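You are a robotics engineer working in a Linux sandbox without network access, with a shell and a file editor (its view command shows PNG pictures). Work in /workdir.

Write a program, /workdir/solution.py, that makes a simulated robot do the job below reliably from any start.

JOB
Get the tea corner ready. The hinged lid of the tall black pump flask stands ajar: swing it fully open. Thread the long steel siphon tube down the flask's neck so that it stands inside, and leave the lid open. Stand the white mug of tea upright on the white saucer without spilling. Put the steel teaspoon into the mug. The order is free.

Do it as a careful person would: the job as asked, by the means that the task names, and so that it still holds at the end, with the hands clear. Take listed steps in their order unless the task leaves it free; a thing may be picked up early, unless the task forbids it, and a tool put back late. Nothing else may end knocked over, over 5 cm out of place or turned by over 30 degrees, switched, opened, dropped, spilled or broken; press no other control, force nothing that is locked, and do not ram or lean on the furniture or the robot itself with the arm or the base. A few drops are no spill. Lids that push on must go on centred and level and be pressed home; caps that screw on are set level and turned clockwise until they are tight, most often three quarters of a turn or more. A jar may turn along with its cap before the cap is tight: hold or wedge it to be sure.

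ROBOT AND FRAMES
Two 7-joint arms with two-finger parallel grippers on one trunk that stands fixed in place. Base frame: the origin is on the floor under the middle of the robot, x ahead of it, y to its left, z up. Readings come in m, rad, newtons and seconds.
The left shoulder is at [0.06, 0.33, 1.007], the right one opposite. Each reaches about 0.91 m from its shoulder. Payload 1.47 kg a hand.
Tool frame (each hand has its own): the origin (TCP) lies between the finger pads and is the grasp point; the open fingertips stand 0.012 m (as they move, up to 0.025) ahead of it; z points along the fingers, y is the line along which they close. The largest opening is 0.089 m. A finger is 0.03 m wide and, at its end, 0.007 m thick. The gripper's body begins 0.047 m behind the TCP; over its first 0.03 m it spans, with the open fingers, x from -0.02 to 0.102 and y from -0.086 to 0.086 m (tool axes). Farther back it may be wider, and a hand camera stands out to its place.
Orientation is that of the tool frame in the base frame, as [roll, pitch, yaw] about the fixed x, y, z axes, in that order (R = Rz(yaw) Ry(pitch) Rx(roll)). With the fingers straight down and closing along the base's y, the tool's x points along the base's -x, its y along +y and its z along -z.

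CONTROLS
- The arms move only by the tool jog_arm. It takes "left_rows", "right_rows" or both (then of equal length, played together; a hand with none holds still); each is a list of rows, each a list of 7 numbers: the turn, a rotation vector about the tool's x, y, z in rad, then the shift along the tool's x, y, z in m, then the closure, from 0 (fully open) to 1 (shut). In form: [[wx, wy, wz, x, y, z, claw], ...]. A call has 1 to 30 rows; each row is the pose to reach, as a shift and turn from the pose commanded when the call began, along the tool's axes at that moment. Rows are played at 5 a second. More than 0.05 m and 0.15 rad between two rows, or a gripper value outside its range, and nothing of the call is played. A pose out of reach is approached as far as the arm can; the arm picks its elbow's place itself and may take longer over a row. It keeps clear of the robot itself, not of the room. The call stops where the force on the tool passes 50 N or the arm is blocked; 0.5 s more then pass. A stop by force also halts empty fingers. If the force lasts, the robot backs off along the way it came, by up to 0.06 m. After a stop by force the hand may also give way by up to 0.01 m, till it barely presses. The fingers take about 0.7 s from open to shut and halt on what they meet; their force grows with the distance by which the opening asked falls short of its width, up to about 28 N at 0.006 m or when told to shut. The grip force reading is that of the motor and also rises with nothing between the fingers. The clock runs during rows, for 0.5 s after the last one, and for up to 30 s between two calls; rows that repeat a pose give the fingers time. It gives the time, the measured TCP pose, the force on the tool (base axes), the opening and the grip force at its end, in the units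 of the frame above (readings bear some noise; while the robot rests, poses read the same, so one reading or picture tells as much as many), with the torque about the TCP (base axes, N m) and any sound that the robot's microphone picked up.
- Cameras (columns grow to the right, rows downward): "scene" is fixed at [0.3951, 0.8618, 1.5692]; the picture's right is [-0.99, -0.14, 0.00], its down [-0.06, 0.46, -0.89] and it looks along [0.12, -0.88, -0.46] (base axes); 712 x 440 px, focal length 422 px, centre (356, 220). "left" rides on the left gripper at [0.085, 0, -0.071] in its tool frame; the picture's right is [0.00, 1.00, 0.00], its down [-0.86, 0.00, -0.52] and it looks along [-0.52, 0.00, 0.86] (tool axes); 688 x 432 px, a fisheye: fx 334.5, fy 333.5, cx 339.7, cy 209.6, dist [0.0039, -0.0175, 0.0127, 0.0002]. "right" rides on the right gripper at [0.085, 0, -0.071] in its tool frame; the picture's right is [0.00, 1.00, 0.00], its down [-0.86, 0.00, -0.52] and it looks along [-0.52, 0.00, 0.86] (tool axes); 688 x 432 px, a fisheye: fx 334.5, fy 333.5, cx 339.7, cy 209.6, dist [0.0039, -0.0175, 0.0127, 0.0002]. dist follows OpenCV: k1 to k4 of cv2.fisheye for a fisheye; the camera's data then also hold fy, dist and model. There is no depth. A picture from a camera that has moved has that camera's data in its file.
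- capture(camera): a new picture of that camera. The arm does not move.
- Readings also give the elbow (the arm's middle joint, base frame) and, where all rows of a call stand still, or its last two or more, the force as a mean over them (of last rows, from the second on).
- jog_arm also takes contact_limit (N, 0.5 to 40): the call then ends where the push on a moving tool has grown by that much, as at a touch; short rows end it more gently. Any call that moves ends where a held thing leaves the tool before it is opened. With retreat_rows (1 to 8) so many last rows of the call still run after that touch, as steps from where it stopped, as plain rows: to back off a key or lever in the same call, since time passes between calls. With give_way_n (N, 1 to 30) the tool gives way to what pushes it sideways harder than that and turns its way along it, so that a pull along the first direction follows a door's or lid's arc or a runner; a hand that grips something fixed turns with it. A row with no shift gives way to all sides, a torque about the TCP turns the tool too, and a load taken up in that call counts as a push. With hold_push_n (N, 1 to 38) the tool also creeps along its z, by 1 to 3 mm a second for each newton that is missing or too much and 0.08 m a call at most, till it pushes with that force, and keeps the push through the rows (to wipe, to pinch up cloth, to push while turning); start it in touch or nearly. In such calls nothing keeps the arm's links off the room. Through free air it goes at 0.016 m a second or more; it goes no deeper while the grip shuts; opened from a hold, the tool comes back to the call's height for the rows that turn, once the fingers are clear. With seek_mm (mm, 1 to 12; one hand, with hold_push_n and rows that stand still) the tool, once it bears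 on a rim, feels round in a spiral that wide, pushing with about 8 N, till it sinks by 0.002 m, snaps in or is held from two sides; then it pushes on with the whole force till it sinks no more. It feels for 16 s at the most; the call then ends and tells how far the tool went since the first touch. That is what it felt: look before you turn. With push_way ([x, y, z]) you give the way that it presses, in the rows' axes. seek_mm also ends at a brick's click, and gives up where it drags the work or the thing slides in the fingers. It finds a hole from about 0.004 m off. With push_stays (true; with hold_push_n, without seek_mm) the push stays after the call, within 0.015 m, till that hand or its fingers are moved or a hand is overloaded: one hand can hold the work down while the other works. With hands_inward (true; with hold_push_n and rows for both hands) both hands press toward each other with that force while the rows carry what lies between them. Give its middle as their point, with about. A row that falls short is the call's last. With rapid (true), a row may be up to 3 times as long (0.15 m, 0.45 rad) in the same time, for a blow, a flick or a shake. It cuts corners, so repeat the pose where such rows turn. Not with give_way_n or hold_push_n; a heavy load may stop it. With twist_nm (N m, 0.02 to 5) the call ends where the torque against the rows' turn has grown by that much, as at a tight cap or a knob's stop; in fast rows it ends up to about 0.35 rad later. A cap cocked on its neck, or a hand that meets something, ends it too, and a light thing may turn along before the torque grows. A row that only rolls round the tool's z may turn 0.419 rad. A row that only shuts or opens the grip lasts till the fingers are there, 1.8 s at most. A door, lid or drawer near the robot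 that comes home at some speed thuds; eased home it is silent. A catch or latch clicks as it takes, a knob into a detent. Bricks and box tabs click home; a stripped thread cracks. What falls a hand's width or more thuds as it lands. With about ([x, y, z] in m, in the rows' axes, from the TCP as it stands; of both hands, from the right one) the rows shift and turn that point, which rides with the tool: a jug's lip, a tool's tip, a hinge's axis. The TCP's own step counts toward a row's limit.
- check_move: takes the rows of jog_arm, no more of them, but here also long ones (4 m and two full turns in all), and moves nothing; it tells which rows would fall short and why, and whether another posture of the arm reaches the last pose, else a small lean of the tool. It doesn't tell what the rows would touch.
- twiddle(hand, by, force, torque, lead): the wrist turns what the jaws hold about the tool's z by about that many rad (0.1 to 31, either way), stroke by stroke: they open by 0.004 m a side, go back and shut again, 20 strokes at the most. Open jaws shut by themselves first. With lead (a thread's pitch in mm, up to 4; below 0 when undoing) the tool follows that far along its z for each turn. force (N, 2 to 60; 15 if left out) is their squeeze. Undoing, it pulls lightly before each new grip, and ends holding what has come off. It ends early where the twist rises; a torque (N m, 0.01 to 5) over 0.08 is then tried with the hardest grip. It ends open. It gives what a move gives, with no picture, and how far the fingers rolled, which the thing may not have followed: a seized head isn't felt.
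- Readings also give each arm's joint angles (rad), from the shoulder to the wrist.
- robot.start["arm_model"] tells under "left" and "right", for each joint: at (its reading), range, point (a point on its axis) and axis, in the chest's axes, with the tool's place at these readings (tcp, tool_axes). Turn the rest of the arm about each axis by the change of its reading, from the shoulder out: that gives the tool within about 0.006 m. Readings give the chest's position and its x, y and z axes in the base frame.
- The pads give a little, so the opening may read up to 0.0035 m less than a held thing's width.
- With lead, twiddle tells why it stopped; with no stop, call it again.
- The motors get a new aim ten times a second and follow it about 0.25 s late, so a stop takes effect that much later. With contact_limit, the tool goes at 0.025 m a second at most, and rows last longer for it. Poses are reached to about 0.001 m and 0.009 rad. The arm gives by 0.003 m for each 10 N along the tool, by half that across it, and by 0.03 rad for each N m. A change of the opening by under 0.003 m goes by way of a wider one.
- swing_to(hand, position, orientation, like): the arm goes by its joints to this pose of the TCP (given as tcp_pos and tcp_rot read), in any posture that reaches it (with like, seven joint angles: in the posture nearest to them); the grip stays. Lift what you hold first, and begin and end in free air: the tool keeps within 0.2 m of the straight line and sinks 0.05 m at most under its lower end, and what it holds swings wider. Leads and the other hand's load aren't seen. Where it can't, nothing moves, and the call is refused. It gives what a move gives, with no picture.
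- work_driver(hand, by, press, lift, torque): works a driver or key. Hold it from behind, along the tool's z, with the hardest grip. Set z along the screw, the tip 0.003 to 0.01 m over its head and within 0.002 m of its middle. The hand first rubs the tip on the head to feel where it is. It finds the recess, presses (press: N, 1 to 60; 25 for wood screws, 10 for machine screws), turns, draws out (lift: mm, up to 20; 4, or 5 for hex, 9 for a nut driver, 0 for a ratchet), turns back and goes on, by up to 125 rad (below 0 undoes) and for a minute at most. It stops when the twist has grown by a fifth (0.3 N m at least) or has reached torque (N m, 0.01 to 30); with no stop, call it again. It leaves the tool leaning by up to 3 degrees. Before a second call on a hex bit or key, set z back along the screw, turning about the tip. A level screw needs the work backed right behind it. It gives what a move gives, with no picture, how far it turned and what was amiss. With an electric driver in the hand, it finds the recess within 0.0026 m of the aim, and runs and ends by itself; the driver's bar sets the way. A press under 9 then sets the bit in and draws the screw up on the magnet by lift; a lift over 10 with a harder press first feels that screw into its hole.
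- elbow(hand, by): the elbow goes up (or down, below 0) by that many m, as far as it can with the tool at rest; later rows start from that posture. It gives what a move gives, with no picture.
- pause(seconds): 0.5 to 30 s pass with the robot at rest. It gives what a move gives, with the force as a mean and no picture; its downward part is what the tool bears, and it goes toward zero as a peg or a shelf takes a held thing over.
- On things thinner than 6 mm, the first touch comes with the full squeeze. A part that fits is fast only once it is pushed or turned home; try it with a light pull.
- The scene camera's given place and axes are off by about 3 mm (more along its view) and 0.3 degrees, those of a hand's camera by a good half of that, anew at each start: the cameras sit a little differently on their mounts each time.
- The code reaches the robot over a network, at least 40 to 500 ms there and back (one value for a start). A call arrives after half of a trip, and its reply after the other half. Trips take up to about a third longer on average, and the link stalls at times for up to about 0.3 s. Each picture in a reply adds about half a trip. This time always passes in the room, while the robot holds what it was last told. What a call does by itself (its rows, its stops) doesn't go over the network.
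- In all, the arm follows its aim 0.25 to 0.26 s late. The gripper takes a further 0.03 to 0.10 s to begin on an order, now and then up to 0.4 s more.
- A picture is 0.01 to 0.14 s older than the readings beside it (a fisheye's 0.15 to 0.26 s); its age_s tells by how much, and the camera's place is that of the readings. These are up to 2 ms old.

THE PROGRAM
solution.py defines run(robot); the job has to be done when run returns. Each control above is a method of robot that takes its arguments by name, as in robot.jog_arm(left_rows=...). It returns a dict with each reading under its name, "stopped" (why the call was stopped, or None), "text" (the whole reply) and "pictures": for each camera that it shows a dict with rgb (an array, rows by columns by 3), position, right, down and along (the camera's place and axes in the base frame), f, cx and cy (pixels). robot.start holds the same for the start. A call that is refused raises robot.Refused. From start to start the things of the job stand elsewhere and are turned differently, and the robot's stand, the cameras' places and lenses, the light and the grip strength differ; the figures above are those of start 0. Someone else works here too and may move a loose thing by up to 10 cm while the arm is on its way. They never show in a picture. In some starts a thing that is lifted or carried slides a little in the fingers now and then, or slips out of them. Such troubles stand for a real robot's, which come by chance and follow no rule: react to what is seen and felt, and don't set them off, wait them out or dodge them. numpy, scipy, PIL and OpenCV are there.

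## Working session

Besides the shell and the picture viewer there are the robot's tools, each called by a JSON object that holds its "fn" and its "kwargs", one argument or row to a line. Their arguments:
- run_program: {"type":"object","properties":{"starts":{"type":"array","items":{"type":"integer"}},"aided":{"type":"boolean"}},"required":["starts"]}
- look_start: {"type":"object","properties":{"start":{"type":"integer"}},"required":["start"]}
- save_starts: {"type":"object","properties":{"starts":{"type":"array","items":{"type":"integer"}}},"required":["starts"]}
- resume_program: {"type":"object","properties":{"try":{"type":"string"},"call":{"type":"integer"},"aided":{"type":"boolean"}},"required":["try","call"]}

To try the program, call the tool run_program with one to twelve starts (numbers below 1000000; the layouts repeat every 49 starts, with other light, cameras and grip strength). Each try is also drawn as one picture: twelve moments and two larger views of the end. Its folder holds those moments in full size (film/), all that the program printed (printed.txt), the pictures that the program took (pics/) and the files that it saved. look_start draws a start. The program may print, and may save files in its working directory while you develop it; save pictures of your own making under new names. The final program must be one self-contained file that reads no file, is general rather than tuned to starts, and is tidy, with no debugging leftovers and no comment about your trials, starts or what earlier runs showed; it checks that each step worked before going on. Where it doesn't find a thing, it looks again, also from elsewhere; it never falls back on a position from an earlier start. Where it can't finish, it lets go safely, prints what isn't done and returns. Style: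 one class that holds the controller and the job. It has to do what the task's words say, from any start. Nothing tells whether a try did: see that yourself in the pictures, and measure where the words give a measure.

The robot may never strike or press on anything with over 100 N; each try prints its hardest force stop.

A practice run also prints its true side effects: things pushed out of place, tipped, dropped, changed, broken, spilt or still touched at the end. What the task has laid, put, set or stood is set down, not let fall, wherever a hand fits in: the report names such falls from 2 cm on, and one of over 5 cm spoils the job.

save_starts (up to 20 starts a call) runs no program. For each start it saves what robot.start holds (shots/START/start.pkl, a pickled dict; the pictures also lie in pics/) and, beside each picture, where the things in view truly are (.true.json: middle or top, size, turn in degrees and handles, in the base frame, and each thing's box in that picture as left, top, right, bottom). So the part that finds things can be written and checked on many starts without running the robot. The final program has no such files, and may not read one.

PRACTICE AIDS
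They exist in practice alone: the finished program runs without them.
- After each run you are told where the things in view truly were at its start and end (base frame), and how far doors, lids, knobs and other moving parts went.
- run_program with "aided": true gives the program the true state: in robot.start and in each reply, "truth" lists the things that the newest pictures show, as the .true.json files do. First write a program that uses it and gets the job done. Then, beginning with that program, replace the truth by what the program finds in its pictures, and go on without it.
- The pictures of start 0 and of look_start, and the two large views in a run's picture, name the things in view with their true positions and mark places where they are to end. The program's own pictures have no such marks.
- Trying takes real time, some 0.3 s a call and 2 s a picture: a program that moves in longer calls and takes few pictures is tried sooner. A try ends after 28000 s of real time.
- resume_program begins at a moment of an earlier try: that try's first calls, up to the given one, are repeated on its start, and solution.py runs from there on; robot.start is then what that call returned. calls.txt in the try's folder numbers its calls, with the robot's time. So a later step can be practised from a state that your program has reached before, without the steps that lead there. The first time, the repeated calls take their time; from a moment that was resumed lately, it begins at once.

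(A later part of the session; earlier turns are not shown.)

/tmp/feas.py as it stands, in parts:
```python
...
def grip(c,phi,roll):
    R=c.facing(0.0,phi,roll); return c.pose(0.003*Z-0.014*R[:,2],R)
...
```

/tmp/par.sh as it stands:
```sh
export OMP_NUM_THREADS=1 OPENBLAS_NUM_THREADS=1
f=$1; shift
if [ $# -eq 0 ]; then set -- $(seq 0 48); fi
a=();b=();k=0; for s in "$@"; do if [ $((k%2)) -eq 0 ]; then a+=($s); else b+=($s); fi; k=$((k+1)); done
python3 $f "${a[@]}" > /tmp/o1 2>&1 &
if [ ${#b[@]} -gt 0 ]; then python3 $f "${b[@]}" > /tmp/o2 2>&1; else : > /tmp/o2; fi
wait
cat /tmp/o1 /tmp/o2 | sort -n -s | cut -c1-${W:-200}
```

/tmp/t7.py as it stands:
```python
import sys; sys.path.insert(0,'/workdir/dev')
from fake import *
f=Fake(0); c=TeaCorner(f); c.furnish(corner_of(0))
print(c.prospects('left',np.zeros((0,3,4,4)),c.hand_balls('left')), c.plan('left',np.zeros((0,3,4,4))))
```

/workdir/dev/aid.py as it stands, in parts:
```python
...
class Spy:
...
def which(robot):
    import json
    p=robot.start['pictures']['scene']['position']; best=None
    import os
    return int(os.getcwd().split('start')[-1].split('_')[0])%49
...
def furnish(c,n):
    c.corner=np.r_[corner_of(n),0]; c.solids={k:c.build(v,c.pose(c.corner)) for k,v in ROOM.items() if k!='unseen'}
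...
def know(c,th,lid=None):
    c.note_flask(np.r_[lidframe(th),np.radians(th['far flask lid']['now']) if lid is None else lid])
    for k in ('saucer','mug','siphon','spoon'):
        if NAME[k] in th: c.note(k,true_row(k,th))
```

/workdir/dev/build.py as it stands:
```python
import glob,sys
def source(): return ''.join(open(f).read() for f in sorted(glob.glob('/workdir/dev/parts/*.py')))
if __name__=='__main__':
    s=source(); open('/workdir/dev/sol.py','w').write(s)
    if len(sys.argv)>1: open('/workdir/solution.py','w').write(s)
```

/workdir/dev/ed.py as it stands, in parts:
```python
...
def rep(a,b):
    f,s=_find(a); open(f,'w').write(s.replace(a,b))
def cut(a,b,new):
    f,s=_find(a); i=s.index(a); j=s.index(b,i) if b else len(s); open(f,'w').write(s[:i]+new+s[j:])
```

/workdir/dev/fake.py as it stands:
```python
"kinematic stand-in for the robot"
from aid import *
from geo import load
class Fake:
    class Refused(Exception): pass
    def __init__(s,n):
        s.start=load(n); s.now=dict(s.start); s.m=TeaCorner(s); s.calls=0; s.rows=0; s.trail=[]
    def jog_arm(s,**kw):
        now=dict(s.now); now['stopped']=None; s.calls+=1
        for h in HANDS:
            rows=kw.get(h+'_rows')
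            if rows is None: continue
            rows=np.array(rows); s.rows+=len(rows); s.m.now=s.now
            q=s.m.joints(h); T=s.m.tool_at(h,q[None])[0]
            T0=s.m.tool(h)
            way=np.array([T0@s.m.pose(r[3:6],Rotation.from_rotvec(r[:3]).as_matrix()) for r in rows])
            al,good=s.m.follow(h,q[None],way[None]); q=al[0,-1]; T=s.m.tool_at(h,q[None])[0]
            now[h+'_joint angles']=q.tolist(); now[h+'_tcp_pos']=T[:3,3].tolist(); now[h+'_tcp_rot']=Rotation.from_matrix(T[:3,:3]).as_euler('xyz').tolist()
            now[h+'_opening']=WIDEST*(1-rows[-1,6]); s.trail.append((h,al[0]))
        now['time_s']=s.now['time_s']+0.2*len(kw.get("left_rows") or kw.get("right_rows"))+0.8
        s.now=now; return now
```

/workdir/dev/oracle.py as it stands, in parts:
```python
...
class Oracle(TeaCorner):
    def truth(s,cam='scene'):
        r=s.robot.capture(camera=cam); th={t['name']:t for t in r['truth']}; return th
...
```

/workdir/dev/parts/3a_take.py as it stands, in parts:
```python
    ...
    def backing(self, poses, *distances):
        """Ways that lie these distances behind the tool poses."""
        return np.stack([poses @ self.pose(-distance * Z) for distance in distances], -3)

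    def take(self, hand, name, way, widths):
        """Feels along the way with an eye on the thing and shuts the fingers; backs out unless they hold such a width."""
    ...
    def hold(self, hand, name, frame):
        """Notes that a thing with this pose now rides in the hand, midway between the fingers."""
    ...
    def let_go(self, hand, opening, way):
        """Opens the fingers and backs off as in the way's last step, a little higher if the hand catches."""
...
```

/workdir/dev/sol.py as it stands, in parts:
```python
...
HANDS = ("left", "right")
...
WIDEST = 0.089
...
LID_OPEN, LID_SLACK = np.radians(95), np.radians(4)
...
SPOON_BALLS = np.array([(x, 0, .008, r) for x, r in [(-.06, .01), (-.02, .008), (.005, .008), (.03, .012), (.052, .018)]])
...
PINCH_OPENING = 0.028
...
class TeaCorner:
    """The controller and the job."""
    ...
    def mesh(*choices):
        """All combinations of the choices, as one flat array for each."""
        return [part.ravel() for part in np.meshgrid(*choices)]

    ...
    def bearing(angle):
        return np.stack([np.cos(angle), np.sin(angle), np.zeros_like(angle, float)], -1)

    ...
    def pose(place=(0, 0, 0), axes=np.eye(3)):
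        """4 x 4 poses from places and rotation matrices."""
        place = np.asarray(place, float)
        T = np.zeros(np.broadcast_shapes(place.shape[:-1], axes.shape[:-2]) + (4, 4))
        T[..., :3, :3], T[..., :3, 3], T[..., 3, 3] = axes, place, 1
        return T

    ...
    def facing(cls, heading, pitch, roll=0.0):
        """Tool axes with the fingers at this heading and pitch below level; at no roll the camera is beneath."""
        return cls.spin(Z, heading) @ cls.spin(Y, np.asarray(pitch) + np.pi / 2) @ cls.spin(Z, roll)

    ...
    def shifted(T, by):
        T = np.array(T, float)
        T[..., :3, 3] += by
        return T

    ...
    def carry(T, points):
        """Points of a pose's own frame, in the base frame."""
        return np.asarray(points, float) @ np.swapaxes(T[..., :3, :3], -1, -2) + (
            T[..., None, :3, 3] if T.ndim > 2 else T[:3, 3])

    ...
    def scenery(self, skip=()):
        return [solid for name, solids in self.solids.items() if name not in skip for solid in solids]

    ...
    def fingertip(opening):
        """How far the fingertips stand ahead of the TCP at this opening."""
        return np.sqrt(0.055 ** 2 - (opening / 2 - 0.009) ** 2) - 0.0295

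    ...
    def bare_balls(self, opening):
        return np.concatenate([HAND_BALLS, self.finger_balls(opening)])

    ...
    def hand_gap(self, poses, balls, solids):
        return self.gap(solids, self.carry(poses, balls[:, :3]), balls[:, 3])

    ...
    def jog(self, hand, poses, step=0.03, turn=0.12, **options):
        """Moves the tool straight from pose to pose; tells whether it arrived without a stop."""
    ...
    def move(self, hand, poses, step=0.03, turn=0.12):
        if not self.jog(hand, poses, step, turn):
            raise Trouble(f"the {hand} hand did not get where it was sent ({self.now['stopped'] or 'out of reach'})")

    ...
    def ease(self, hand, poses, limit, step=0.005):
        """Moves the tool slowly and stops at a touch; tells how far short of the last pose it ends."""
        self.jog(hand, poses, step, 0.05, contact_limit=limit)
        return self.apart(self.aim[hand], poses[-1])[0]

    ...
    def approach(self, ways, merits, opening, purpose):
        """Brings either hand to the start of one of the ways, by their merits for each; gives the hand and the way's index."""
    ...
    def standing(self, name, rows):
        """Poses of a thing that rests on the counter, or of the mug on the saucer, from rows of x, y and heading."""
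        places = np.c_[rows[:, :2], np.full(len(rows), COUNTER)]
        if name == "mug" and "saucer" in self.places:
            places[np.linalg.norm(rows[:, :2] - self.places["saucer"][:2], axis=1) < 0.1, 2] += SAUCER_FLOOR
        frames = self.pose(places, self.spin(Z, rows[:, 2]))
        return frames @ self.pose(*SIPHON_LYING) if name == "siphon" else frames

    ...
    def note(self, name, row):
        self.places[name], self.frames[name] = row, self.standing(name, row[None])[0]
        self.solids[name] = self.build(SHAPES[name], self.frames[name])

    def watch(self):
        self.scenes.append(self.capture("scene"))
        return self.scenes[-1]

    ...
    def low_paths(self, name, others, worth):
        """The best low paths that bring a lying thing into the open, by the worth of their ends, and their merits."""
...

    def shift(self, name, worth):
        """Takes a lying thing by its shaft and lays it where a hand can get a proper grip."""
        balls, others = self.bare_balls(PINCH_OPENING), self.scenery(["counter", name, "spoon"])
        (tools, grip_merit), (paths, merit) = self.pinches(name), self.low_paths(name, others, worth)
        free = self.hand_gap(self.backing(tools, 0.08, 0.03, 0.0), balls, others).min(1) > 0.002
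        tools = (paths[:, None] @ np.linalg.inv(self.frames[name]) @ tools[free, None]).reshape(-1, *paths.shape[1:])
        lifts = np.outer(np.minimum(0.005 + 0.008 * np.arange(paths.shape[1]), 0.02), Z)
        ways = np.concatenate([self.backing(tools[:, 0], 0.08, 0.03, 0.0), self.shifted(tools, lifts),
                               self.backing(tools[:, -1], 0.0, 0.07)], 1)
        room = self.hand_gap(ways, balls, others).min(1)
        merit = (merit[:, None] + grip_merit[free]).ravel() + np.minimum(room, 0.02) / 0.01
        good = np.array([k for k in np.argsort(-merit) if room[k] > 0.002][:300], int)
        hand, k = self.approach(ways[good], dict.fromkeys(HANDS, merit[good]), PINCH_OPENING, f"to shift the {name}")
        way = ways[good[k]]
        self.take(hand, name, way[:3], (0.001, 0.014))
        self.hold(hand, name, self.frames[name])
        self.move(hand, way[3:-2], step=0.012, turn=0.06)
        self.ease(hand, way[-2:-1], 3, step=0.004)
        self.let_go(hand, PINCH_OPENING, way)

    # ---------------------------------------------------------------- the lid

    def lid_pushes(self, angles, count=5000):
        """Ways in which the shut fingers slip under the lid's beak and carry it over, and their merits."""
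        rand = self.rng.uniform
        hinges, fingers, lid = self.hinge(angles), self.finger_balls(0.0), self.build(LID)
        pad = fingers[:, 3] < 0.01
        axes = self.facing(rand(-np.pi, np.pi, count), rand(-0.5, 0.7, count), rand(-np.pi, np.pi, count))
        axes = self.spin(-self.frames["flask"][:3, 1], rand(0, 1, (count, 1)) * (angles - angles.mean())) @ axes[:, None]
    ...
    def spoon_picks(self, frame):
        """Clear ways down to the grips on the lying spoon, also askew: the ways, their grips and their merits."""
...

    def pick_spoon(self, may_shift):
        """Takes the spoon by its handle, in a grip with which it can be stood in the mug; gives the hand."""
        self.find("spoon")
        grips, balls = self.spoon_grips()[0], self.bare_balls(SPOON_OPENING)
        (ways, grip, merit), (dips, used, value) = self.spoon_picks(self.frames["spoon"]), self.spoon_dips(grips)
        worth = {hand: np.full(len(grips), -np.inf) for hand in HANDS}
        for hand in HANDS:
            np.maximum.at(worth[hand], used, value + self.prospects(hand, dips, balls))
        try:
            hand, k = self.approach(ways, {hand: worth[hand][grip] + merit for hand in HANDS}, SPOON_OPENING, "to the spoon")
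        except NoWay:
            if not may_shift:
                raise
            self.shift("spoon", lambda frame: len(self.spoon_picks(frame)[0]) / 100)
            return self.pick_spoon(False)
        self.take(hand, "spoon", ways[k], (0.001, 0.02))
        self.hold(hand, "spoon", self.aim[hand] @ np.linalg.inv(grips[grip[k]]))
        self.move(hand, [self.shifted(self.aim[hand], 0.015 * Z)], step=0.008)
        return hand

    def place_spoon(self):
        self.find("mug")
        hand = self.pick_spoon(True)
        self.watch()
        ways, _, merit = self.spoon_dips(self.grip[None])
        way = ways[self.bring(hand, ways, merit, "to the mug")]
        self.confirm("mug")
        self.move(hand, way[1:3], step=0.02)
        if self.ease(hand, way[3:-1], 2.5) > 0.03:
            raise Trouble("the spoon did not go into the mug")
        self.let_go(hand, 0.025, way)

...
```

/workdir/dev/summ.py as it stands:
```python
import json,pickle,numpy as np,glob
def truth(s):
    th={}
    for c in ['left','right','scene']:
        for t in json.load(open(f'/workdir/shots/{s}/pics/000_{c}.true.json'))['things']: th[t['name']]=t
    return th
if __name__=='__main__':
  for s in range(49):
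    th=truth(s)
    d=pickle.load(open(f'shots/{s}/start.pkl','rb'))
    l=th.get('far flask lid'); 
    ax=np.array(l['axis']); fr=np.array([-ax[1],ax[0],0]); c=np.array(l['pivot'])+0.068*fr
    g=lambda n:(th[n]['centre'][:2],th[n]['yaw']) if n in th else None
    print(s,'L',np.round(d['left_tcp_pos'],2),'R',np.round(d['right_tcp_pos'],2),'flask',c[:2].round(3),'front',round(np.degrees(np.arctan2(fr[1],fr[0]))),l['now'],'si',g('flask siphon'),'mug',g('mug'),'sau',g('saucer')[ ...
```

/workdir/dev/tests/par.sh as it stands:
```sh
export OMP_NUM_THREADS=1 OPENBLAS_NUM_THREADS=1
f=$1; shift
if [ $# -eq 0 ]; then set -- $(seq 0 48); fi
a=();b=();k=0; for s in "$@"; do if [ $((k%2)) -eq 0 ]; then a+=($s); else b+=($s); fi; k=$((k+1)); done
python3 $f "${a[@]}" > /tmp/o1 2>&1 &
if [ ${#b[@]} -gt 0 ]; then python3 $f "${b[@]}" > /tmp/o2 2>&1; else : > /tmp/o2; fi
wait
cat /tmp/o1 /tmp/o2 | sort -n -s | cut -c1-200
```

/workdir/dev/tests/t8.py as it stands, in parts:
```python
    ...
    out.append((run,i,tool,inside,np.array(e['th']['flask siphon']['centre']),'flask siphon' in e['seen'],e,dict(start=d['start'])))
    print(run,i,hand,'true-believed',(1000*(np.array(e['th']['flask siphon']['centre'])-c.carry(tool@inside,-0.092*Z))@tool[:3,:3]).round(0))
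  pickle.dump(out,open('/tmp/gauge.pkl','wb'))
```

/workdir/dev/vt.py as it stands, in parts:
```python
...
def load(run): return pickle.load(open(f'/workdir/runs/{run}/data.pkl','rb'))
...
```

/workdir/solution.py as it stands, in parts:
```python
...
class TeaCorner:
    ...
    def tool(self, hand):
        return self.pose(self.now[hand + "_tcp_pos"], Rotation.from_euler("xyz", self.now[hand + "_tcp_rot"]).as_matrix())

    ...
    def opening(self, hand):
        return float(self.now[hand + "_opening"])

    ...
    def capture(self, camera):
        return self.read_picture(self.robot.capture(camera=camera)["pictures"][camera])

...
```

```bash
cd /workdir && cat dev/exp_seat.py dev/stub.py dev/logged.py dev/aid.py dev/ed.py; tail -12 runs/033_start1050/calls.txt; sed -n '/def work/,$p' dev/parts/3b_job.py | head -8; grep -n "def find_room" -A25 dev/parts/2a_sight.py
```

```text
"release heights and offsets over the neck (aided, resumed just before the release)"
from aid import *
def run(robot):
    now=robot.start; h='right'; c=TeaCorner.__new__(TeaCorner); c.now=now; c.robot=robot; c.aim={h:c.tool(h)}; c.claw={h:1.}; c.load={h:[]}; c.resting={}
    def state():
        t=[t for t in robot.capture(camera=h)['truth'] if t['name']=='flask siphon'][0]; return t
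    P=c.aim[h]; t=state(); print(t['centre'],t['tilt'],P[:3,3],P[:3,2])
    dz=0
    for up in (0.008,0.008,0,0.008,0,0.016,0,0.008):
        c.move(h,[c.shifted(P,(dz+up)*Z)],step=.004); t0=state()
        c.set_fingers(h,SIPHON_WIDTH+.008); robot.pause(seconds=1.0); t=state()
        print('up',up,t0['centre'],t0['tilt'],'->',t['centre'],t['tilt'])
        # take it again where it stands, and bring it back to the same offset
        seated=t['centre'][2]<1.077
        side=np.array([-0.006,0.001,0])*seated
        c.move(h,[c.shifted(P,side)],step=.004); c.set_fingers(h,0); t=state(); dz=1.0825-t['centre'][2]
        c.move(h,[c.shifted(P,side+(dz+0.004)*Z),c.shifted(P,(dz+0.004)*Z)],step=.004)
import sys
sys.path.insert(0, "/workdir/dev")
from logged import run
"the real program with a log (log.txt) and tagged pictures (data.pkl); the truth, if given, is only logged"
from aid import *
import traceback,inspect,builtins
def chain(k=2): return '<'.join([f.function for f in inspect.stack(0)[k:] if f.filename.endswith('sol.py')][:3])
class Logged(TeaCorner):
    def setup(s): s.th={}; s.data=[]; s.f=open('log.txt','w'); s.merge(s.robot.start.get('truth')); s.t0=time.process_time()
    def say(s,*a): print('%5.0f'%s.now['time_s'],s.robot.n,*a,file=s.f,flush=True)
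    def merge(s,ts):
        s.th=dict(s.th)
        for t in ts or []: s.th[t['name']]=t
    def capture(s,cam):
        r=s.robot.capture(camera=cam); s.merge(r.get('truth')); p=dict(r['pictures'][cam]); v=s.read_picture(p)
        p['png']=cv2.imencode('.png',p.pop('rgb'))[1]
        s.data.append(dict(tag=chain(),cam=cam,pic=p,th=s.th,seen=[t['name'] for t in r.get('truth') or []],now={k:v for k,v in s.now.items() if k not in('pictures','text','truth')},load=dict(s.load),
            solids=dict(s.solids),places=dict(s.places),frames=dict(s.frames),corner=s.corner,lid=s.lid,lifted=set(s.lifted),nscenes=len(s.scenes)))
        return v
    def err(s,name,row):
        if NAME[name] not in s.th: return np.round(row,3)
        e=row-true_row(name,s.th); return '[%.1f %.1f %.0f]'%(1000*e[0],1000*e[1],np.degrees(wrap(e[2])))
    def climb(s,*a,**k):
        s.rivals=TeaCorner.climb(s,*a,**k); return s.rivals
    def search(s,name,plans,known=None):
        row,like=TeaCorner.search(s,name,plans,known); rows,v=s.rivals; far=np.linalg.norm(rows[:,:2]-row[:2],axis=1)>0.03
        s.say(' #%d'%(len(s.data)-1),chain(),name,len(plans),s.err(name,row),'like %.2f'%like,'gap %.2f'%(v[0]-v[far].max(initial=-9)),'' if known is None else 'vis %.2f'%s.in_sight(name,plans[0]))
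        return row,like
    def search_flask(s,views,finest):
        row,sc=TeaCorner.search_flask(s,views,finest); e=row
        if 'far flask lid' in s.th: e=row-np.r_[lidframe(s.th),np.radians(s.th['far flask lid']['now'])]
        s.say(' #%d'%(len(s.data)-1),chain(),'flask',len(finest),'[%.1f %.1f %.0f %.0f]'%(1000*e[0],1000*e[1],np.degrees(wrap(e[2])),np.degrees(e[3])),'lid %.0f score %.2f'%(np.degrees(row[3]),sc)); return row,sc
    def ease(s,hand,poses,limit,step=0.005):
        r=TeaCorner.ease(s,hand,poses,limit,step)
        if s.now['stopped'] or r>0.003: s.say('  ease',chain(),hand,'short %.3f'%r,s.now[hand+'_ft_force'])
        return r
    def hold(s,hand,name,frame): s.say("  hold",chain(),hand,name,s.opening(hand),np.round(s.aim[hand][:3,3]-s.corner,2)); TeaCorner.hold(s,hand,name,frame)
    def reach_neck(s,hand):
        w=TeaCorner.reach_neck(s,hand); s.say('  rise',list(RISES)[10-len(w)],'grip',np.round(s.grip[[2,0],[2,3]],3)); return w
    def siphon_has_slid(s,hand):
        r=TeaCorner.siphon_has_slid(s,hand); s.say(' #%d'%(len(s.data)-1),'slid',r); return r
    def reach_lid(s):
        r=TeaCorner.reach_lid(s); s.say('  lid',r[0],r[2],'%.0f'%np.degrees(r[3])); return r
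    def neck_is_covered(s):
        r=TeaCorner.neck_is_covered(s); s.say(' #%d'%(len(s.data)-1),'covered',r); return r
    def tea_hidden(s,*a):
        r=TeaCorner.tea_hidden(s,*a); s.say(' #%d'%(len(s.data)-1),'tea %.3f'%r); return r
    def attempt(s,is_done,act):
        r=TeaCorner.attempt(s,is_done,act); s.say('==',act.__name__,r); return r
def run(robot):
    import sol
    n=which(robot); r=Spy(robot,False); r.pics=type('N',(),{'append':lambda s,x:0})(); c=Logged(r); c.setup(); t0=time.time()
    sol.print=lambda *a: (c.say('!!',*a),builtins.print(*a))
    try: c.work()
    except Exception as e: c.say(traceback.format_exc()); print(traceback.format_exc()[-600:])
    c.say('real %.0fs cpu %.0fs'%(time.time()-t0,time.process_time()-c.t0))
    pickle.dump(dict(n=n,data=c.data,log=r.log,start={k:v for k,v in robot.start.items() if k!='pictures'}),open('data.pkl','wb'))
import sys,pickle,time,numpy as np
sys.path.insert(0,'/workdir/dev')
from sol import *
np.set_printoptions(precision=3,suppress=True,linewidth=170)
from summ import truth
class Spy:
    def __init__(s,r,verbose=True): s._r=r; s.start=r.start; s.Refused=r.Refused; s.log=[]; s.pics=[]; s.verbose=verbose; s.last=r.start; s.n=0
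    def __getattr__(s,name):
        f=getattr(s._r,name)
        def g(**kw):
            t=time.time(); r=f(**kw); s.n+=1
            if name=='capture':
                p=r['pictures'][kw['camera']]; p=dict(p); p['truth']=r.get('truth'); p['name']=kw['camera']; p['read']={k:v for k,v in s.last.items() if k not in('pictures','text')}; s.pics.append(p)
            elif name!='check_move':
                s.last=r; s.log.append((name,kw,{k:v for k,v in r.items() if k!='pictures'}))
                h=kw.get('hand') or ('left' if 'left_rows' in kw else 'right')
                extra=[l for l in r['text'].split('\n') if not l.startswith(('left_','right_','time_s','chest')) and 'joints allow' not in l]
                if s.verbose: print(s.n,name,h,'t',r['time_s'],r[h+'_tcp_pos'],'F',r[h+'_ft_force'],'w',r[h+'_opening'],r[h+'_grip_force'],('dq',(np.array(r[h+'_joint angles'])-kw['like']).round(2).tolist()) if 'like' in kw else '',r['stopped'] or '',extra or '','%.1fs'%(time.time()-t))
            return r
        return g
    def save(s,name='exp.pkl'): pickle.dump({'log':s.log,'pics':s.pics,'start':s.start},open(name,'wb'))
def which(robot):
    import json
    p=robot.start['pictures']['scene']['position']; best=None
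    import os
    return int(os.getcwd().split('start')[-1].split('_')[0])%49
def lidframe(th):
    l=th['far flask lid']; ax=np.array(l['axis'],float); ax/=np.linalg.norm(ax); fr=np.array([-ax[1],ax[0],0]); c=np.array(l['pivot'])+0.068*fr
    return c[0],c[1],np.arctan2(fr[1],fr[0])
def corner_of(s):
    c=truth(s)['flask siphon']['centre']; return np.array([0.40+c[0]-0.518,-0.47+c[1]+0.097])
def furnish(c,n):
    c.corner=np.r_[corner_of(n),0]; c.solids={k:c.build(v,c.pose(c.corner)) for k,v in ROOM.items() if k!='unseen'}
NAME={'mug':'mug','saucer':'saucer','spoon':'teaspoon','siphon':'flask siphon'}
def wrap(a): return (a+np.pi)%(2*np.pi)-np.pi
def true_row(name,th):
    t=th[NAME[name]]; a=np.radians(t['yaw']); x,y=t['centre'][:2]
    if name=='mug': return np.array([x-0.0195*np.cos(a),y-0.0195*np.sin(a),a])
    if name=='siphon': return np.array([x-0.002,y-0.0905,-np.pi/2-0.018])
    return np.array([x,y,a if name=='spoon' else 0])
def know(c,th,lid=None):
    c.note_flask(np.r_[lidframe(th),np.radians(th['far flask lid']['now']) if lid is None else lid])
    for k in ('saucer','mug','siphon','spoon'):
        if NAME[k] in th: c.note(k,true_row(k,th))
"tiny editor for the parts"
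import glob
def _find(a):
    hits=[f for f in glob.glob('/workdir/dev/parts/*.py') if a in open(f).read()]
    assert len(hits)==1 and open(hits[0]).read().count(a)==1,(a,hits)
    return hits[0],open(hits[0]).read()
def rep(a,b):
    f,s=_find(a); open(f,'w').write(s.replace(a,b))
def cut(a,b,new):
    f,s=_find(a); i=s.index(a); j=s.index(b,i) if b else len(s); open(f,'w').write(s[:i]+new+s[j:])
237 693.6 s jog_arm
238 693.8 s capture
239 695.1 s capture
240 697.6 s jog_arm
241 697.9 s capture
242 702.7 s jog_arm
243 703.0 s capture
244 706.7 s capture
245 710.7 s jog_arm
246 711.0 s capture
247 716.7 s jog_arm
248 720.6 s jog_arm
    def work(self):
        """Does the steps, comes back to those that failed, and checks those that a later one may have undone."""
        views = [self.read_picture(picture) for picture in self.now["pictures"].values()]
        self.find_room(views)
        self.note_flask(self.search_flask(views, views)[0])
        self.attempt(lambda: "unseen" not in self.solids, self.survey)
        steps = {"lid": (self.lid_is_open, self.swing_lid), "siphon": (self.siphon_is_in, self.thread_siphon),
                 "mug": (self.mug_is_placed, self.place_mug), "spoon": (self.spoon_is_in, self.place_spoon)}
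107:    def find_room(self, views):
108-        """Places the kitchen where its granite shows speckle and the wall, sink and cupboards next to it do not."""
109-        points, signs = [], []
110-        for start, end, inward, outward in GRANITE_BORDERS:
111-            for point in np.linspace(start, end, 14):
112-                for way, sign in ((inward, 1), (outward, -1)):
113-                    points += [point + np.multiply(way, depth) for depth in (0.004, 0.010, 0.018, 0.028, 0.045)]
114-                    signs += [sign] * 5
115-        points, signs = np.array(points), np.array(signs)
116-        best = np.array([0.35, -0.60, 0.0])
117-        for reach, step in ((0.45, 0.0125), (0.02, 0.002)):
118-            span = np.arange(-reach, reach + step / 2, step)
119-            corners = best + self.grid(span[np.abs(span) < 0.25], span).reshape(-1, 3)
120-            score = 0
121-            for view in views:
122-                sharp = np.clip(0.5 / np.linalg.norm(best + points - view.position, axis=1), 0, 1)
123-                pixels = self.project(view, corners[:, None] + points)
124-                score = score + self.sample((view.speckle - 0.5) * view.free, pixels) @ (signs * sharp)
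125-            best = corners[np.argmax(score)]
126-        self.corner = best + (0.004, -0.003, 0)
127-        self.solids = {name: self.build(shape, self.pose(self.corner)) for name, shape in ROOM.items()}
```

```bash
cd /workdir && export PYTHONPATH=/workdir/dev && time bash dev/tests/par.sh dev/tests/t7.py $(seq 98 157) | cut -c1-110
```

```text
Traceback (most recent call last):
  File "/workdir/dev/tests/t7.py", line 3, in <module>
    from fake import *
  File "/workdir/dev/fake.py", line 2, in <module>
    from aid import *
  File "/workdir/dev/aid.py", line 3, in <module>
    from sol import *
  File "/workdir/dev/sol.py", line 6, in <module>
    import cv2
ModuleNotFoundError: No module named 'cv2'
Traceback (most recent call last):
  File "/workdir/dev/tests/t7.py", line 3, in <module>
    from fake import *
  File "/workdir/dev/fake.py", line 2, in <module>
    from aid import *
  File "/workdir/dev/aid.py", line 3, in <module>
    from sol import *
  File "/workdir/dev/sol.py", line 6, in <module>
    import cv2
ModuleNotFoundError: No module named 'cv2'
real	0m0.401s
user	0m0.553s
sys	0m0.111s
```

```bash
cd /workdir && cat dev/py; echo $PYTHONPATH; time bash dev/tests/par.sh dev/tests/t7.py $(seq 98 157) | cut -c1-110
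```

```text
#!/bin/bash
PYTHONPATH=/workdir/dev:$PYTHONPATH OMP_NUM_THREADS=1 OPENBLAS_NUM_THREADS=1 python3 "$@" > /tmp/py_out.$$ 2>&1
head -c ${CAP:-5000} /tmp/py_out.$$; [ $(stat -c %s /tmp/py_out.$$) -gt ${CAP:-5000} ] && echo "...CUT" && tail -c 400 /tmp/py_out.$$; rm -f /tmp/py_out.$$
98 [0.2  0.61 0.41] SHIFT l along 8 short -7 rows 9 risk 0.0 [0.2  0.57 0.38] l along -45 short 0 rows 55 risk
99 [0.28 0.32 2.74] r along -35 short 6 rows 55 risk 0.2 4s
100 [ 0.27  0.31 -1.  ] r along -37 short 0 rows 53 risk 0.0 6s
101 [ 0.32  0.46 -1.29] l along -28 short 0 rows 54 risk 0.0 4s
102 [ 0.3   0.43 -2.14] r along -35 short 6 rows 44 risk 0.1 4s
103 [0.23 0.54 2.39] l along -36 short 6 rows 47 risk 0.0 4s
104 [0.09 0.51 1.61] r along -27 short 12 rows 55 risk 2.3 4s
105 [0.21 0.62 0.7 ] SHIFT r along 12 short -8 rows 15 risk 0.0 [0.17 0.53 0.6 ] r along -27 short 12 rows 55 
106 [0.12 0.32 2.98] l along -53 short 12 rows 51 risk 0.1 5s
107 [0.19 0.62 0.93] l along -53 short 12 rows 44 risk 1.8 6s
108 [ 0.18  0.69 -1.63] l along -45 short 0 rows 65 risk 0.1 5s
109 [0.07 0.52 0.62] l along -36 short 6 rows 89 risk 1.0 6s
110 [0.26 0.52 2.7 ] l along -35 short 6 rows 55 risk 0.1 5s
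111 [0.31 0.5  2.23] SHIFT l along 1 short -6 rows 21 risk 0.0 [0.25 0.56 1.38] l along -45 short 0 rows 41 ri
112 [ 0.29  0.31 -2.41] FAIL  shift the spoon SHIFT 5s
113 [ 0.19  0.57 -2.86] l along -45 short 0 rows 53 risk 0.0 4s
114 [ 0.03  0.58 -3.12] r along -27 short 12 rows 58 risk 1.3 6s
115 [ 0.32  0.42 -1.73] r along -35 short 12 rows 55 risk 0.1 6s
116 [0.16 0.32 2.69] SHIFT r along 4 short -7 rows 21 risk 0.0 [0.13 0.26 1.94] r along -44 short 0 rows 86 ri
117 [ 0.31  0.44 -2.  ] r along -53 short 12 rows 47 risk 0.0 4s
118 [ 0.24  0.57 -2.84] l along -36 short 6 rows 38 risk 0.0 4s
119 [0.3  0.36 2.87] l along -35 short 6 rows 63 risk 0.0 5s
120 [ 0.23  0.66 -1.37] l along -36 short 6 rows 53 risk 0.0 5s
121 [0.3  0.56 0.83] r along -36 short 6 rows 76 risk 0.0 6s
122 [0.28 0.33 2.03] SHIFT l along 4 short -7 rows 15 risk 0.0 [0.21 0.32 1.48] r along -36 short 6 rows 88 ri
123 [0.27 0.58 2.04] l along -35 short 6 rows 43 risk 0.0 5s
124 [0.26 0.52 3.07] SHIFT l along -7 short -7 rows 21 risk 0.0 [ 0.18  0.52 -2.2 ] l along -27 short 12 rows 
125 [ 0.29  0.51 -0.51] l along -36 short 6 rows 86 risk 0.0 5s
126 [ 0.36  0.65 -3.01] SHIFT l along 1 short -7 rows 21 risk 0.0 [ 0.22  0.56 -2.32] l along -27 short 12 row
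127 [ 0.35  0.66 -1.15] l along -36 short 6 rows 52 risk 0.0 5s
128 [0.32 0.45 0.07] l along -28 short 6 rows 54 risk 0.0 5s
129 [ 0.34  0.63 -2.85] l along -53 short 12 rows 73 risk 0.0 5s
130 [ 0.29  0.65 -0.13] l along -27 short 12 rows 58 risk 0.0 5s
131 [0.2  0.37 0.92] r along -37 short -0 rows 58 risk 0.2 5s
132 [0.2  0.71 2.11] l along -45 short -0 rows 48 risk 0.1 6s
133 [0.14 0.55 2.98] l along -35 short 6 rows 65 risk 1.4 5s
134 [ 0.28  0.59 -1.24] l along -36 short 6 rows 53 risk 0.0 5s
135 [ 0.1   0.57 -0.11] SHIFT l along 1 short -7 rows 15 risk 0.1 [0.13 0.5  0.5 ] l along -36 short 6 rows 46
136 [ 0.2   0.37 -2.04] SHIFT l along 4 short -6 rows 15 risk 0.0 [ 0.11  0.38 -1.95] l along -45 short 0 rows
137 [ 0.3   0.65 -2.72] l along -27 short 12 rows 45 risk 0.0 7s
138 [0.3  0.5  1.23] SHIFT l along -3 short -6 rows 21 risk 0.0 [0.2  0.5  0.28] l along -36 short 6 rows 38 r
139 [0.28 0.4  2.82] r along -35 short 6 rows 89 risk 0.0 8s
140 [0.26 0.4  1.05] SHIFT r along 4 short -8 rows 15 risk 0.0 [0.2  0.48 0.94] r along -44 short 0 rows 63 ri
141 [0.27 0.48 0.22] l along -36 short 6 rows 53 risk 0.1 5s
142 [ 0.24  0.72 -3.  ] l along -36 short 6 rows 58 risk 0.1 7s
143 [0.12 0.6  0.23] r along -53 short 0 rows 58 risk 0.0 7s
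144 [ 0.34  0.66 -1.28] l along -36 short 6 rows 58 risk 0.0 6s
145 [0.32 0.39 0.63] FAIL  shift the spoon SHIFT 3s
146 [ 0.34  0.45 -2.61] SHIFT r along 4 short -7 rows 21 risk 0.0 [ 0.15  0.36 -2.56] r along -36 short 6 rows
147 [ 0.22  0.35 -0.62] r along -37 short 0 rows 53 risk 0.0 5s
148 [ 0.17  0.68 -1.31] SHIFT l along 8 short -7 rows 15 risk 0.0 [ 0.23  0.6  -1.39] l along -36 short 6 rows
149 [ 0.03  0.54 -1.46] l along -27 short 12 rows 62 risk 1.7 6s
150 [0.3  0.35 1.17] SHIFT r along 8 short -8 rows 15 risk 0.0 [0.24 0.42 0.68] l along -27 short 12 rows 43 r
151 [ 0.26  0.6  -0.05] l along -36 short 6 rows 54 risk 0.0 5s
152 [ 0.04  0.54 -1.77] l along -27 short 12 rows 69 risk 3.1 6s
153 [ 0.25  0.39 -0.57] r along -45 short 6 rows 52 risk 0.2 5s
154 [0.34 0.37 0.81] FAIL  shift the spoon SHIFT 4s
155 [0.03 0.68 1.49] FAIL  shift the spoon SHIFT 1s
156 [0.24 0.6  2.35] r along -36 short 6 rows 48 risk 0.1 5s
157 [ 0.29  0.6  -1.27] l along -27 short 12 rows 54 risk 0.1 5s
real	3m58.355s
user	5m43.323s
sys	0m16.771s
```

```bash
cd /workdir && cp -r dev/parts dev/old/parts_ctx9 && cat > /tmp/e1.py <<'E'
from ed import *
cut('''    def shift(self, name, worth):''','''    # ---------------------------------------------------------------- the lid''','''    def presses(self, name):
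        """Tool poses with the shut fingertips down on the lying spoon's bowl, and their merits."""
        along, heading, slant, roll = self.mesh((0.038, 0.048, 0.058), np.arange(12) * np.pi / 6, (0.05, 0.3, 0.55, 0.8),
                                                (-np.pi / 2, np.pi / 2))
        axes = self.facing(heading, np.pi / 2 - slant, roll)
        tips = along[:, None] * X + 0.011 * Z + 0.008 * np.sin(slant)[:, None] * (self.bearing(heading) + Z)
        return self.frames[name] @ self.pose(tips - self.fingertip(0.0) * axes[..., 2], axes), -2 * slant

    def reach_lying(self, name, worth, grips, opening, lift):
        """Brings a hand to the best of these grips with which a thing can be shifted; gives the hand and its way."""
        balls, others = self.bare_balls(opening), self.scenery(["counter", name, "spoon"])
        (tools, grip_merit), (paths, merit) = grips(name), self.low_paths(name, others, worth)
        free = self.hand_gap(self.backing(tools, 0.08, 0.03, 0.0), balls, others).min(1) > 0.002
        tools = (paths[:, None] @ np.linalg.inv(self.frames[name]) @ tools[free, None]).reshape(-1, *paths.shape[1:])
        lifts = np.outer(np.minimum(0.005 + 0.008 * np.arange(paths.shape[1]), lift), Z)
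        ways = np.concatenate([self.backing(tools[:, 0], 0.08, 0.03, 0.0), self.shifted(tools, lifts),
                               self.backing(tools[:, -1], 0.0, 0.07)], 1)
        room = self.hand_gap(ways, balls, others).min(1)
        merit = (merit[:, None] + grip_merit[free]).ravel() + np.minimum(room, 0.02) / 0.01
        good = np.array([k for k in np.argsort(-merit) if room[k] > 0.002][:300], int)
        hand, k = self.approach(ways[good], dict.fromkeys(HANDS, merit[good]), opening, f"to shift the {name}")
        return hand, ways[good[k]]

    def shift(self, name, worth):
        """Takes a lying thing by its shaft and lays it where a hand can get a proper grip."""
        hand, way = self.reach_lying(name, worth, self.pinches, PINCH_OPENING, 0.02)
        self.take(hand, name, way[:3], (0.001, 0.014))
        self.hold(hand, name, self.frames[name])
        self.move(hand, way[3:-2], step=0.012, turn=0.06)
        self.ease(hand, way[-2:-1], 3, step=0.004)
        self.let_go(hand, PINCH_OPENING, way)

    def drag(self, name, worth):
        """Presses lightly on a lying thing that the fingers cannot get round, and draws it into the open."""
        hand, way = self.reach_lying(name, worth, self.presses, 0.0, 0.0)
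        if self.ease(hand, [way[1], self.shifted(way[2], -0.008 * Z)], 2, step=0.003) < 0.014:
            self.jog(hand, self.shifted(way[4:-2], (self.aim[hand] - way[2])[:3, 3]), 0.008, 0.05, hold_push_n=3,
                     push_way=(-self.aim[hand][2, :3]).tolist())
        self.move(hand, [self.shifted(self.aim[hand], 0.01 * Z), self.aim[hand] @ self.pose(-0.07 * Z)], step=0.015)
        self.note(name, self.row_of(name, self.aim[hand] @ np.linalg.inv(way[2]) @ self.frames[name]))

''')
E
dev/py /tmp/e1.py; grep -n "def release" -A8 dev/parts/3a_take.py; sed -n 1,106p dev/parts/2a_sight.py | grep -n "def " 
```

```text
35:    def release(self, hand):
36-        """Notes that the held thing now rests under the hand; gives its name."""
37-        name, frame = self.held, self.aim[hand] @ np.linalg.inv(self.grip)
38-        ahead = frame[:, 2 if name == "siphon" else 0]
39-        self.note(name, np.array([frame[0, 3], frame[1, 3], np.arctan2(ahead[1], ahead[0])]))
40-        self.held, self.load[hand] = None, np.zeros((0, 4))
41-        return name
42-
43-    def let_go(self, hand, opening, way):
5:    def project(view, points):
17:    def sample(image, pixels):
26:    def blur(image, sigma):
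30:    def slopes(cls, shade, sigma):
34:    def cover(self, view, centres, radii):
48:    def read_picture(self, picture):
68:    def capture(self, camera):
71:    def look(self, points, own, distance, slope, avoid=()):
94:    def grid(xs, ys, z=0.0):
97:    def rod_match(self, view, points, radius):
```

```bash
cd /workdir && cat > /tmp/e2.py <<'E'
from ed import *
rep('''        name, frame = self.held, self.aim[hand] @ np.linalg.inv(self.grip)
        ahead = frame[:, 2 if name == "siphon" else 0]
        self.note(name, np.array([frame[0, 3], frame[1, 3], np.arctan2(ahead[1], ahead[0])]))
        self.held, self.load[hand] = None, np.zeros((0, 4))
        return name
''','''        name, self.held, self.load[hand] = self.held, None, np.zeros((0, 4))
        self.note_under(name, self.aim[hand] @ np.linalg.inv(self.grip))
        return name
''')
rep('''    def watch(self):
''','''    def note_under(self, name, frame):
        """Notes that a thing rests right under this pose."""
        ahead = frame[:, 2 if name == "siphon" else 0]
        self.note(name, np.array([frame[0, 3], frame[1, 3], np.arctan2(ahead[1], ahead[0])]))

    def watch(self):
''')
rep('''        self.note(name, self.row_of(name, self.aim[hand] @ np.linalg.inv(way[2]) @ self.frames[name]))
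''','')
rep('''        self.move(hand, [self.shifted(self.aim[hand], 0.01 * Z), self.aim[hand] @ self.pose(-0.07 * Z)], step=0.015)
''','''            self.note_under(name, self.aim[hand] @ np.linalg.inv(way[2]) @ self.frames[name])
        self.move(hand, self.shifted(self.backing(self.aim[hand], 0.0, 0.06), 0.008 * Z), step=0.015)
''')
cut('''        except NoWay:
            if not may_shift:
                raise
            self.shift("spoon"''','''        self.take(hand, "spoon", ways[k]''','''        except NoWay:
            if not shifts:
                raise
            with suppress(NoWay):
                shifts[0]("spoon", lambda frame: len(self.spoon_picks(frame)[0]) / 100)
            return self.pick_spoon(shifts[1:])
''')
rep('def pick_spoon(self, may_shift):','def pick_spoon(self, shifts):')
rep('hand = self.pick_spoon(True)','hand = self.pick_spoon([self.shift, self.drag])')
E
dev/py /tmp/e2.py; python3 dev/build.py
cat > dev/tests/t10.py <<'E'
"spoon tangent to the saucer (ids>=1000) or the t7 placements"
import sys; sys.path.insert(0,'/workdir/dev')
from fake import *
class O(TeaCorner):
    def confirm(s,h): pass
    def check(s,n,h): pass
    def find(s,n,k=1): pass
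    def watch(s): pass
    def ease(s,h,poses,limit,step=.005): s.move(h,poses); return 0.002
    def take(s,h,n,way,w): s.move(h,way); s.claw[h]=1-(w[0]+0.008)/WIDEST; s.jog(h,[s.aim[h]]); s.trail=[s.aim[h]]; s.notes.append(h[0])
    def shift(s,n,w): s.notes.append('SHIFT'); TeaCorner.shift(s,n,w); s.notes.append(str(np.round(s.places[n]-s.corner,2)))
    def drag(s,n,w): s.notes.append('DRAG'); TeaCorner.drag(s,n,w); s.notes.append(str(np.round(s.places[n]-s.corner,2)))
class F(Fake):
    def jog_arm(s,**kw): return Fake.jog_arm(s,**{k:v for k,v in kw.items() if 'rows' in k})
for s in [int(a) for a in sys.argv[1:]]:
    f=F(s%49); c=O(f); c.notes=[]; furnish(c,s%49); th=truth(s%49); know(c,th,LID_OPEN); del c.solids['siphon']; rng=np.random.default_rng(s); line='%2d'%s
    c.note('mug',np.r_[c.places['saucer'][:2],c.places['mug'][2]]); p=c.places['spoon']; t0=time.time()
    while True:
        a=rng.uniform(-3.14,3.14); row=p+np.r_[rng.uniform(.03,.1)*np.array([np.cos(a),np.sin(a)]),0]
        row=c.corner+np.r_[rng.uniform((.02,.3),(.36,.74)),a]
        g=c.hand_gap(c.standing('spoon',row[None]),SPOON_BALLS,c.scenery(['counter','spoon']))[0]
        if s<1000 and g>0 and g<0.025 and row[0]>c.corner[0]+.01: break
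        if s>=1000 and -0.022<g<0.0 and row[0]>c.corner[0]+.03 and c.hand_gap(c.standing('spoon',row[None]),SPOON_BALLS,c.scenery(['counter','spoon','saucer']))[0]>0: break
    if s==1050: row=np.array([.416,.037,.02]); c.note('mug',np.r_[c.places['saucer'][:2],-.42])
    c.note('spoon',row); own=c.carry(np.linalg.inv(c.frames['spoon']),c.frames['saucer'][:3,3])
    line+=' '+str(np.round(c.places['spoon']-c.corner,2))+' saucer at %.0f %.0f'%(1000*own[0],1000*abs(own[1]))
    try: c.place_spoon()
    except Trouble as e: line+=' FAIL '+str(e)[-16:]
    print(line,*c.notes,'%.0fs'%(time.time()-t0),flush=True)
E
time bash dev/tests/par.sh dev/tests/t10.py 112 145 154 155 $(seq 1020 1059) | cut -c1-140
```

```text
112 [ 0.29  0.31 -2.41] saucer at -132 359 SHIFT DRAG [ 0.15  0.34 -2.5 ] r 17s
145 [0.32 0.39 0.63] saucer at -9 350 SHIFT DRAG [0.15 0.43 0.64] l 11s
154 [0.34 0.37 0.81] saucer at 82 363 FAIL und to the spoon SHIFT DRAG 11s
155 [0.03 0.68 1.49] saucer at -12 100 FAIL und to the spoon SHIFT DRAG 4s
1020 [ 0.23  0.62 -2.96] saucer at 113 58 l 5s
1021 [ 0.13  0.61 -0.79] saucer at -76 55 SHIFT r [ 0.12  0.5  -0.81] l 9s
1022 [ 0.29  0.7  -3.13] saucer at 143 3 l 6s
1023 [ 0.13  0.7  -0.51] saucer at -11 79 SHIFT DRAG [ 0.28  0.59 -1.24] l 9s
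1024 [ 0.15  0.69 -1.11] saucer at -12 55 FAIL und to the spoon SHIFT DRAG 8s
1025 [ 0.05  0.63 -0.43] saucer at 35 97 l 6s
1026 [ 0.23  0.57 -0.66] saucer at -120 27 SHIFT r [ 0.18  0.47 -0.69] r 12s
1027 [ 0.19  0.6  -2.88] saucer at 69 93 l 5s
1028 [0.04 0.69 2.64] saucer at -96 69 SHIFT l [0.1  0.48 2.22] l 12s
1029 [ 0.25  0.7  -2.6 ] saucer at 131 54 l 5s
1030 [ 0.11  0.6  -1.67] saucer at -100 62 SHIFT r [ 0.12  0.58 -2.31] r 12s
1031 [0.16 0.56 1.38] saucer at 105 69 r 4s
1032 [ 0.07  0.63 -2.61] saucer at -38 52 SHIFT DRAG [ 0.13  0.53 -2.63] l 14s
1033 [ 0.03  0.54 -2.  ] saucer at -145 12 l 5s
1034 [ 0.05  0.61 -1.31] saucer at -25 85 SHIFT DRAG [ 0.08  0.4  -1.53] l 13s
1035 [ 0.18  0.7  -0.36] saucer at -75 67 SHIFT l [ 0.24  0.57 -1.82] l 8s
1036 [ 0.06  0.65 -1.45] saucer at -21 74 SHIFT DRAG [ 0.13  0.49 -0.24] l 11s
1037 [0.2  0.72 2.63] saucer at 34 89 l 7s
1038 [0.15 0.58 0.91] saucer at 59 97 l 4s
1039 [0.13 0.57 1.64] saucer at 120 51 r 4s
1040 [ 0.21  0.61 -0.88] saucer at -130 56 l 3s
1041 [0.21 0.64 0.77] saucer at -83 58 SHIFT l [0.22 0.53 0.98] l 10s
1042 [ 0.22  0.63 -0.9 ] saucer at -105 77 SHIFT l [ 0.24  0.56 -1.75] l 9s
1043 [0.29 0.63 2.96] saucer at 142 7 l 5s
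1044 [ 0.03  0.71 -3.06] saucer at -95 54 SHIFT DRAG [0.13 0.11 1.11] r 8s
1045 [ 0.14  0.62 -2.57] saucer at -24 71 SHIFT DRAG [ 0.14  0.55 -2.55] l 18s
1046 [ 0.21  0.61 -3.  ] saucer at 73 76 r 4s
1047 [0.04 0.61 1.78] saucer at 52 84 l 5s
1048 [0.23 0.58 2.06] saucer at 126 37 l 4s
1049 [ 0.18  0.71 -0.47] saucer at -5 55 FAIL und to the spoon SHIFT DRAG 6s
1050 [0.12 0.56 0.02] saucer at -0 82 SHIFT DRAG [ 0.14  0.51 -0.1 ] l 15s
1051 [0.22 0.69 1.36] saucer at -79 83 SHIFT l [0.25 0.51 1.31] l 11s
1052 [0.16 0.68 1.62] saucer at 5 63 FAIL und to the spoon SHIFT DRAG 5s
1053 [ 0.13  0.72 -0.54] saucer at -25 50 SHIFT DRAG [ 0.22  0.58 -1.57] l 14s
1054 [0.13 0.72 0.04] saucer at 3 61 FAIL und to the spoon SHIFT DRAG 4s
1055 [ 0.06  0.62 -2.88] saucer at -101 38 SHIFT l [ 0.12  0.42 -2.4 ] l 12s
1056 [ 0.05  0.62 -0.22] saucer at 45 88 l 5s
1057 [ 0.2   0.62 -1.59] saucer at -52 77 SHIFT l [ 0.22  0.57 -2.22] l 10s
1058 [ 0.18  0.57 -0.65] saucer at -118 59 SHIFT l [ 0.15  0.51 -0.55] l 11s
1059 [0.12 0.58 0.25] saucer at 45 90 l 5s
real	3m16.391s
user	5m31.002s
sys	0m16.325s
```

```bash
cd /workdir && cat > dev/exp_drag.py <<'E'
"resumed at the end of a try: drags the spoon a few times"
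from aid import *
from geo import load
import os
def run(robot):
    n=which(robot); fake=type('R',(),{'start':load(n)})(); c=TeaCorner(fake); r=Spy(robot,False); c.robot=r; c.now=robot.start
    c.aim={h:c.tool(h) for h in HANDS}; c.claw={h:round(1-c.opening(h)/WIDEST,2) for h in HANDS}
    furnish(c,n); th=truth(n); know(c,th,LID_OPEN); del c.solids['siphon']
    def state():
        for t in robot.capture(camera='scene')['truth']: th[t['name']]=t
        for t in c.now.get('truth') or []: th[t['name']]=t
        print({k:(th[k]['centre'],th[k]['yaw'],th[k].get('tilt')) for k in('teaspoon','saucer','mug')})
    state(); know(c,th,LID_OPEN); del c.solids['siphon']
    for k in range(4):
        c.find('spoon'); print('seen',c.places['spoon']); r.verbose=True
        c.drag('spoon',lambda frame: len(c.spoon_picks(frame)[0])/100+ (k>0)*2*np.linalg.norm(frame[:2,3]-c.places['spoon'][:2])*2)
        r.verbose=False; print('believed',c.places['spoon']); state()
E
printf 'import sys\nsys.path.insert(0, "/workdir/dev")\nfrom exp_drag import run\n' > solution.py
```

```text
(no output)
```

{"fn": "resume_program", "kwargs": {
  "try": "033_start1050",
  "call": 248,
  "aided": true
}}

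```text
start 1050: the program crashed; ended at 712 s after 0 calls; force stops 0; side effects: none; picture: runs/034_start1050/film.png
truly, at the start (base frame, m): far flask lid middle [0.679, -0.268, 1.243], turned to 34.3 degrees (shut 0.0, open 95.0); flask siphon middle [0.418, -0.147, 0.915], turned 148.0 degrees; mug middle [0.589, 0.181, 0.945], turned -25.0 degrees; saucer middle [0.414, 0.119, 0.911], turned 90.0 degrees; teaspoon middle [0.512, 0.005, 0.907], turned 1.0 degrees; far flask pump middle [0.652, -0.265, 1.251], slid to -0.0 (shut 0.0, open 0.022); pump flask middle [0.7, -0.27, 1.046], turned 84.0 degrees
truly, at the end (base frame, m): far flask lid middle [0.592, -0.257, 1.263], turned to 95.0 degrees (shut 0.0, open 95.0); flask siphon middle [0.683, -0.265, 1.074], turned 150.0 degrees; flask top [0.686, -0.268, 0.949], turned 83.0 degrees; mug middle [0.433, 0.112, 0.952], turned -24.0 degrees; saucer middle [0.414, 0.119, 0.911], turned 90.0 degrees; teaspoon middle [0.5, 0.05, 0.907], turned -94.0 degrees
truly, parts that move: far flask lid turns from 0 (shut) to 95 (open) degrees: 34.3 at the start, 33.6 to 95 on the way, 95 at the end; far flask pump slides from 0 (shut) to 22 (open) mm: -0 at the start, -0 to -0 on the way, -0 at the end; soap bottle flip cap turns from 0 (shut) to 160 (open) degrees: 152 at the start, 152 to 152 on the way, 152 at the end; tap spout turns from 0 (shut) to 115 (open) degrees: 0 at the start, 0 to 0 on the way, 0 at the end; far window handle turns from 0 (shut) to 90 (open) degrees: 0 at the start, 0 to 0 on the way, 0 at the end; tap lever turns from 0 (shut) to 45 (open) degrees: -0 at the start, -0 to -0 on the way, -0 at the end
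Traceback (most recent call last):
  File "/workdir/dev/exp_drag.py", line 6, in run
    n=which(robot); fake=type('R',(),{'start':load(n)})(); c=TeaCorner(fake); r=Spy(robot,False); c.robot=r; c.now=robot.start
  File "/workdir/dev/aid.py", line 24, in which
    p=robot.start['pictures']['scene']['position']; best=None
      ~~~~~~~~~~~~~~~~~~~~~~~^^^^^^^^^
KeyError: 'scene'
```

```bash
cd /workdir && sed -i "/p=robot.start\['pictures'\]\['scene'\]\['position'\]; best=None/d" dev/aid.py && sed -n '/^def which/,/^def lidframe/p' dev/aid.py
```

```text
def which(robot):
    import json
    import os
    return int(os.getcwd().split('start')[-1].split('_')[0])%49
def lidframe(th):
```

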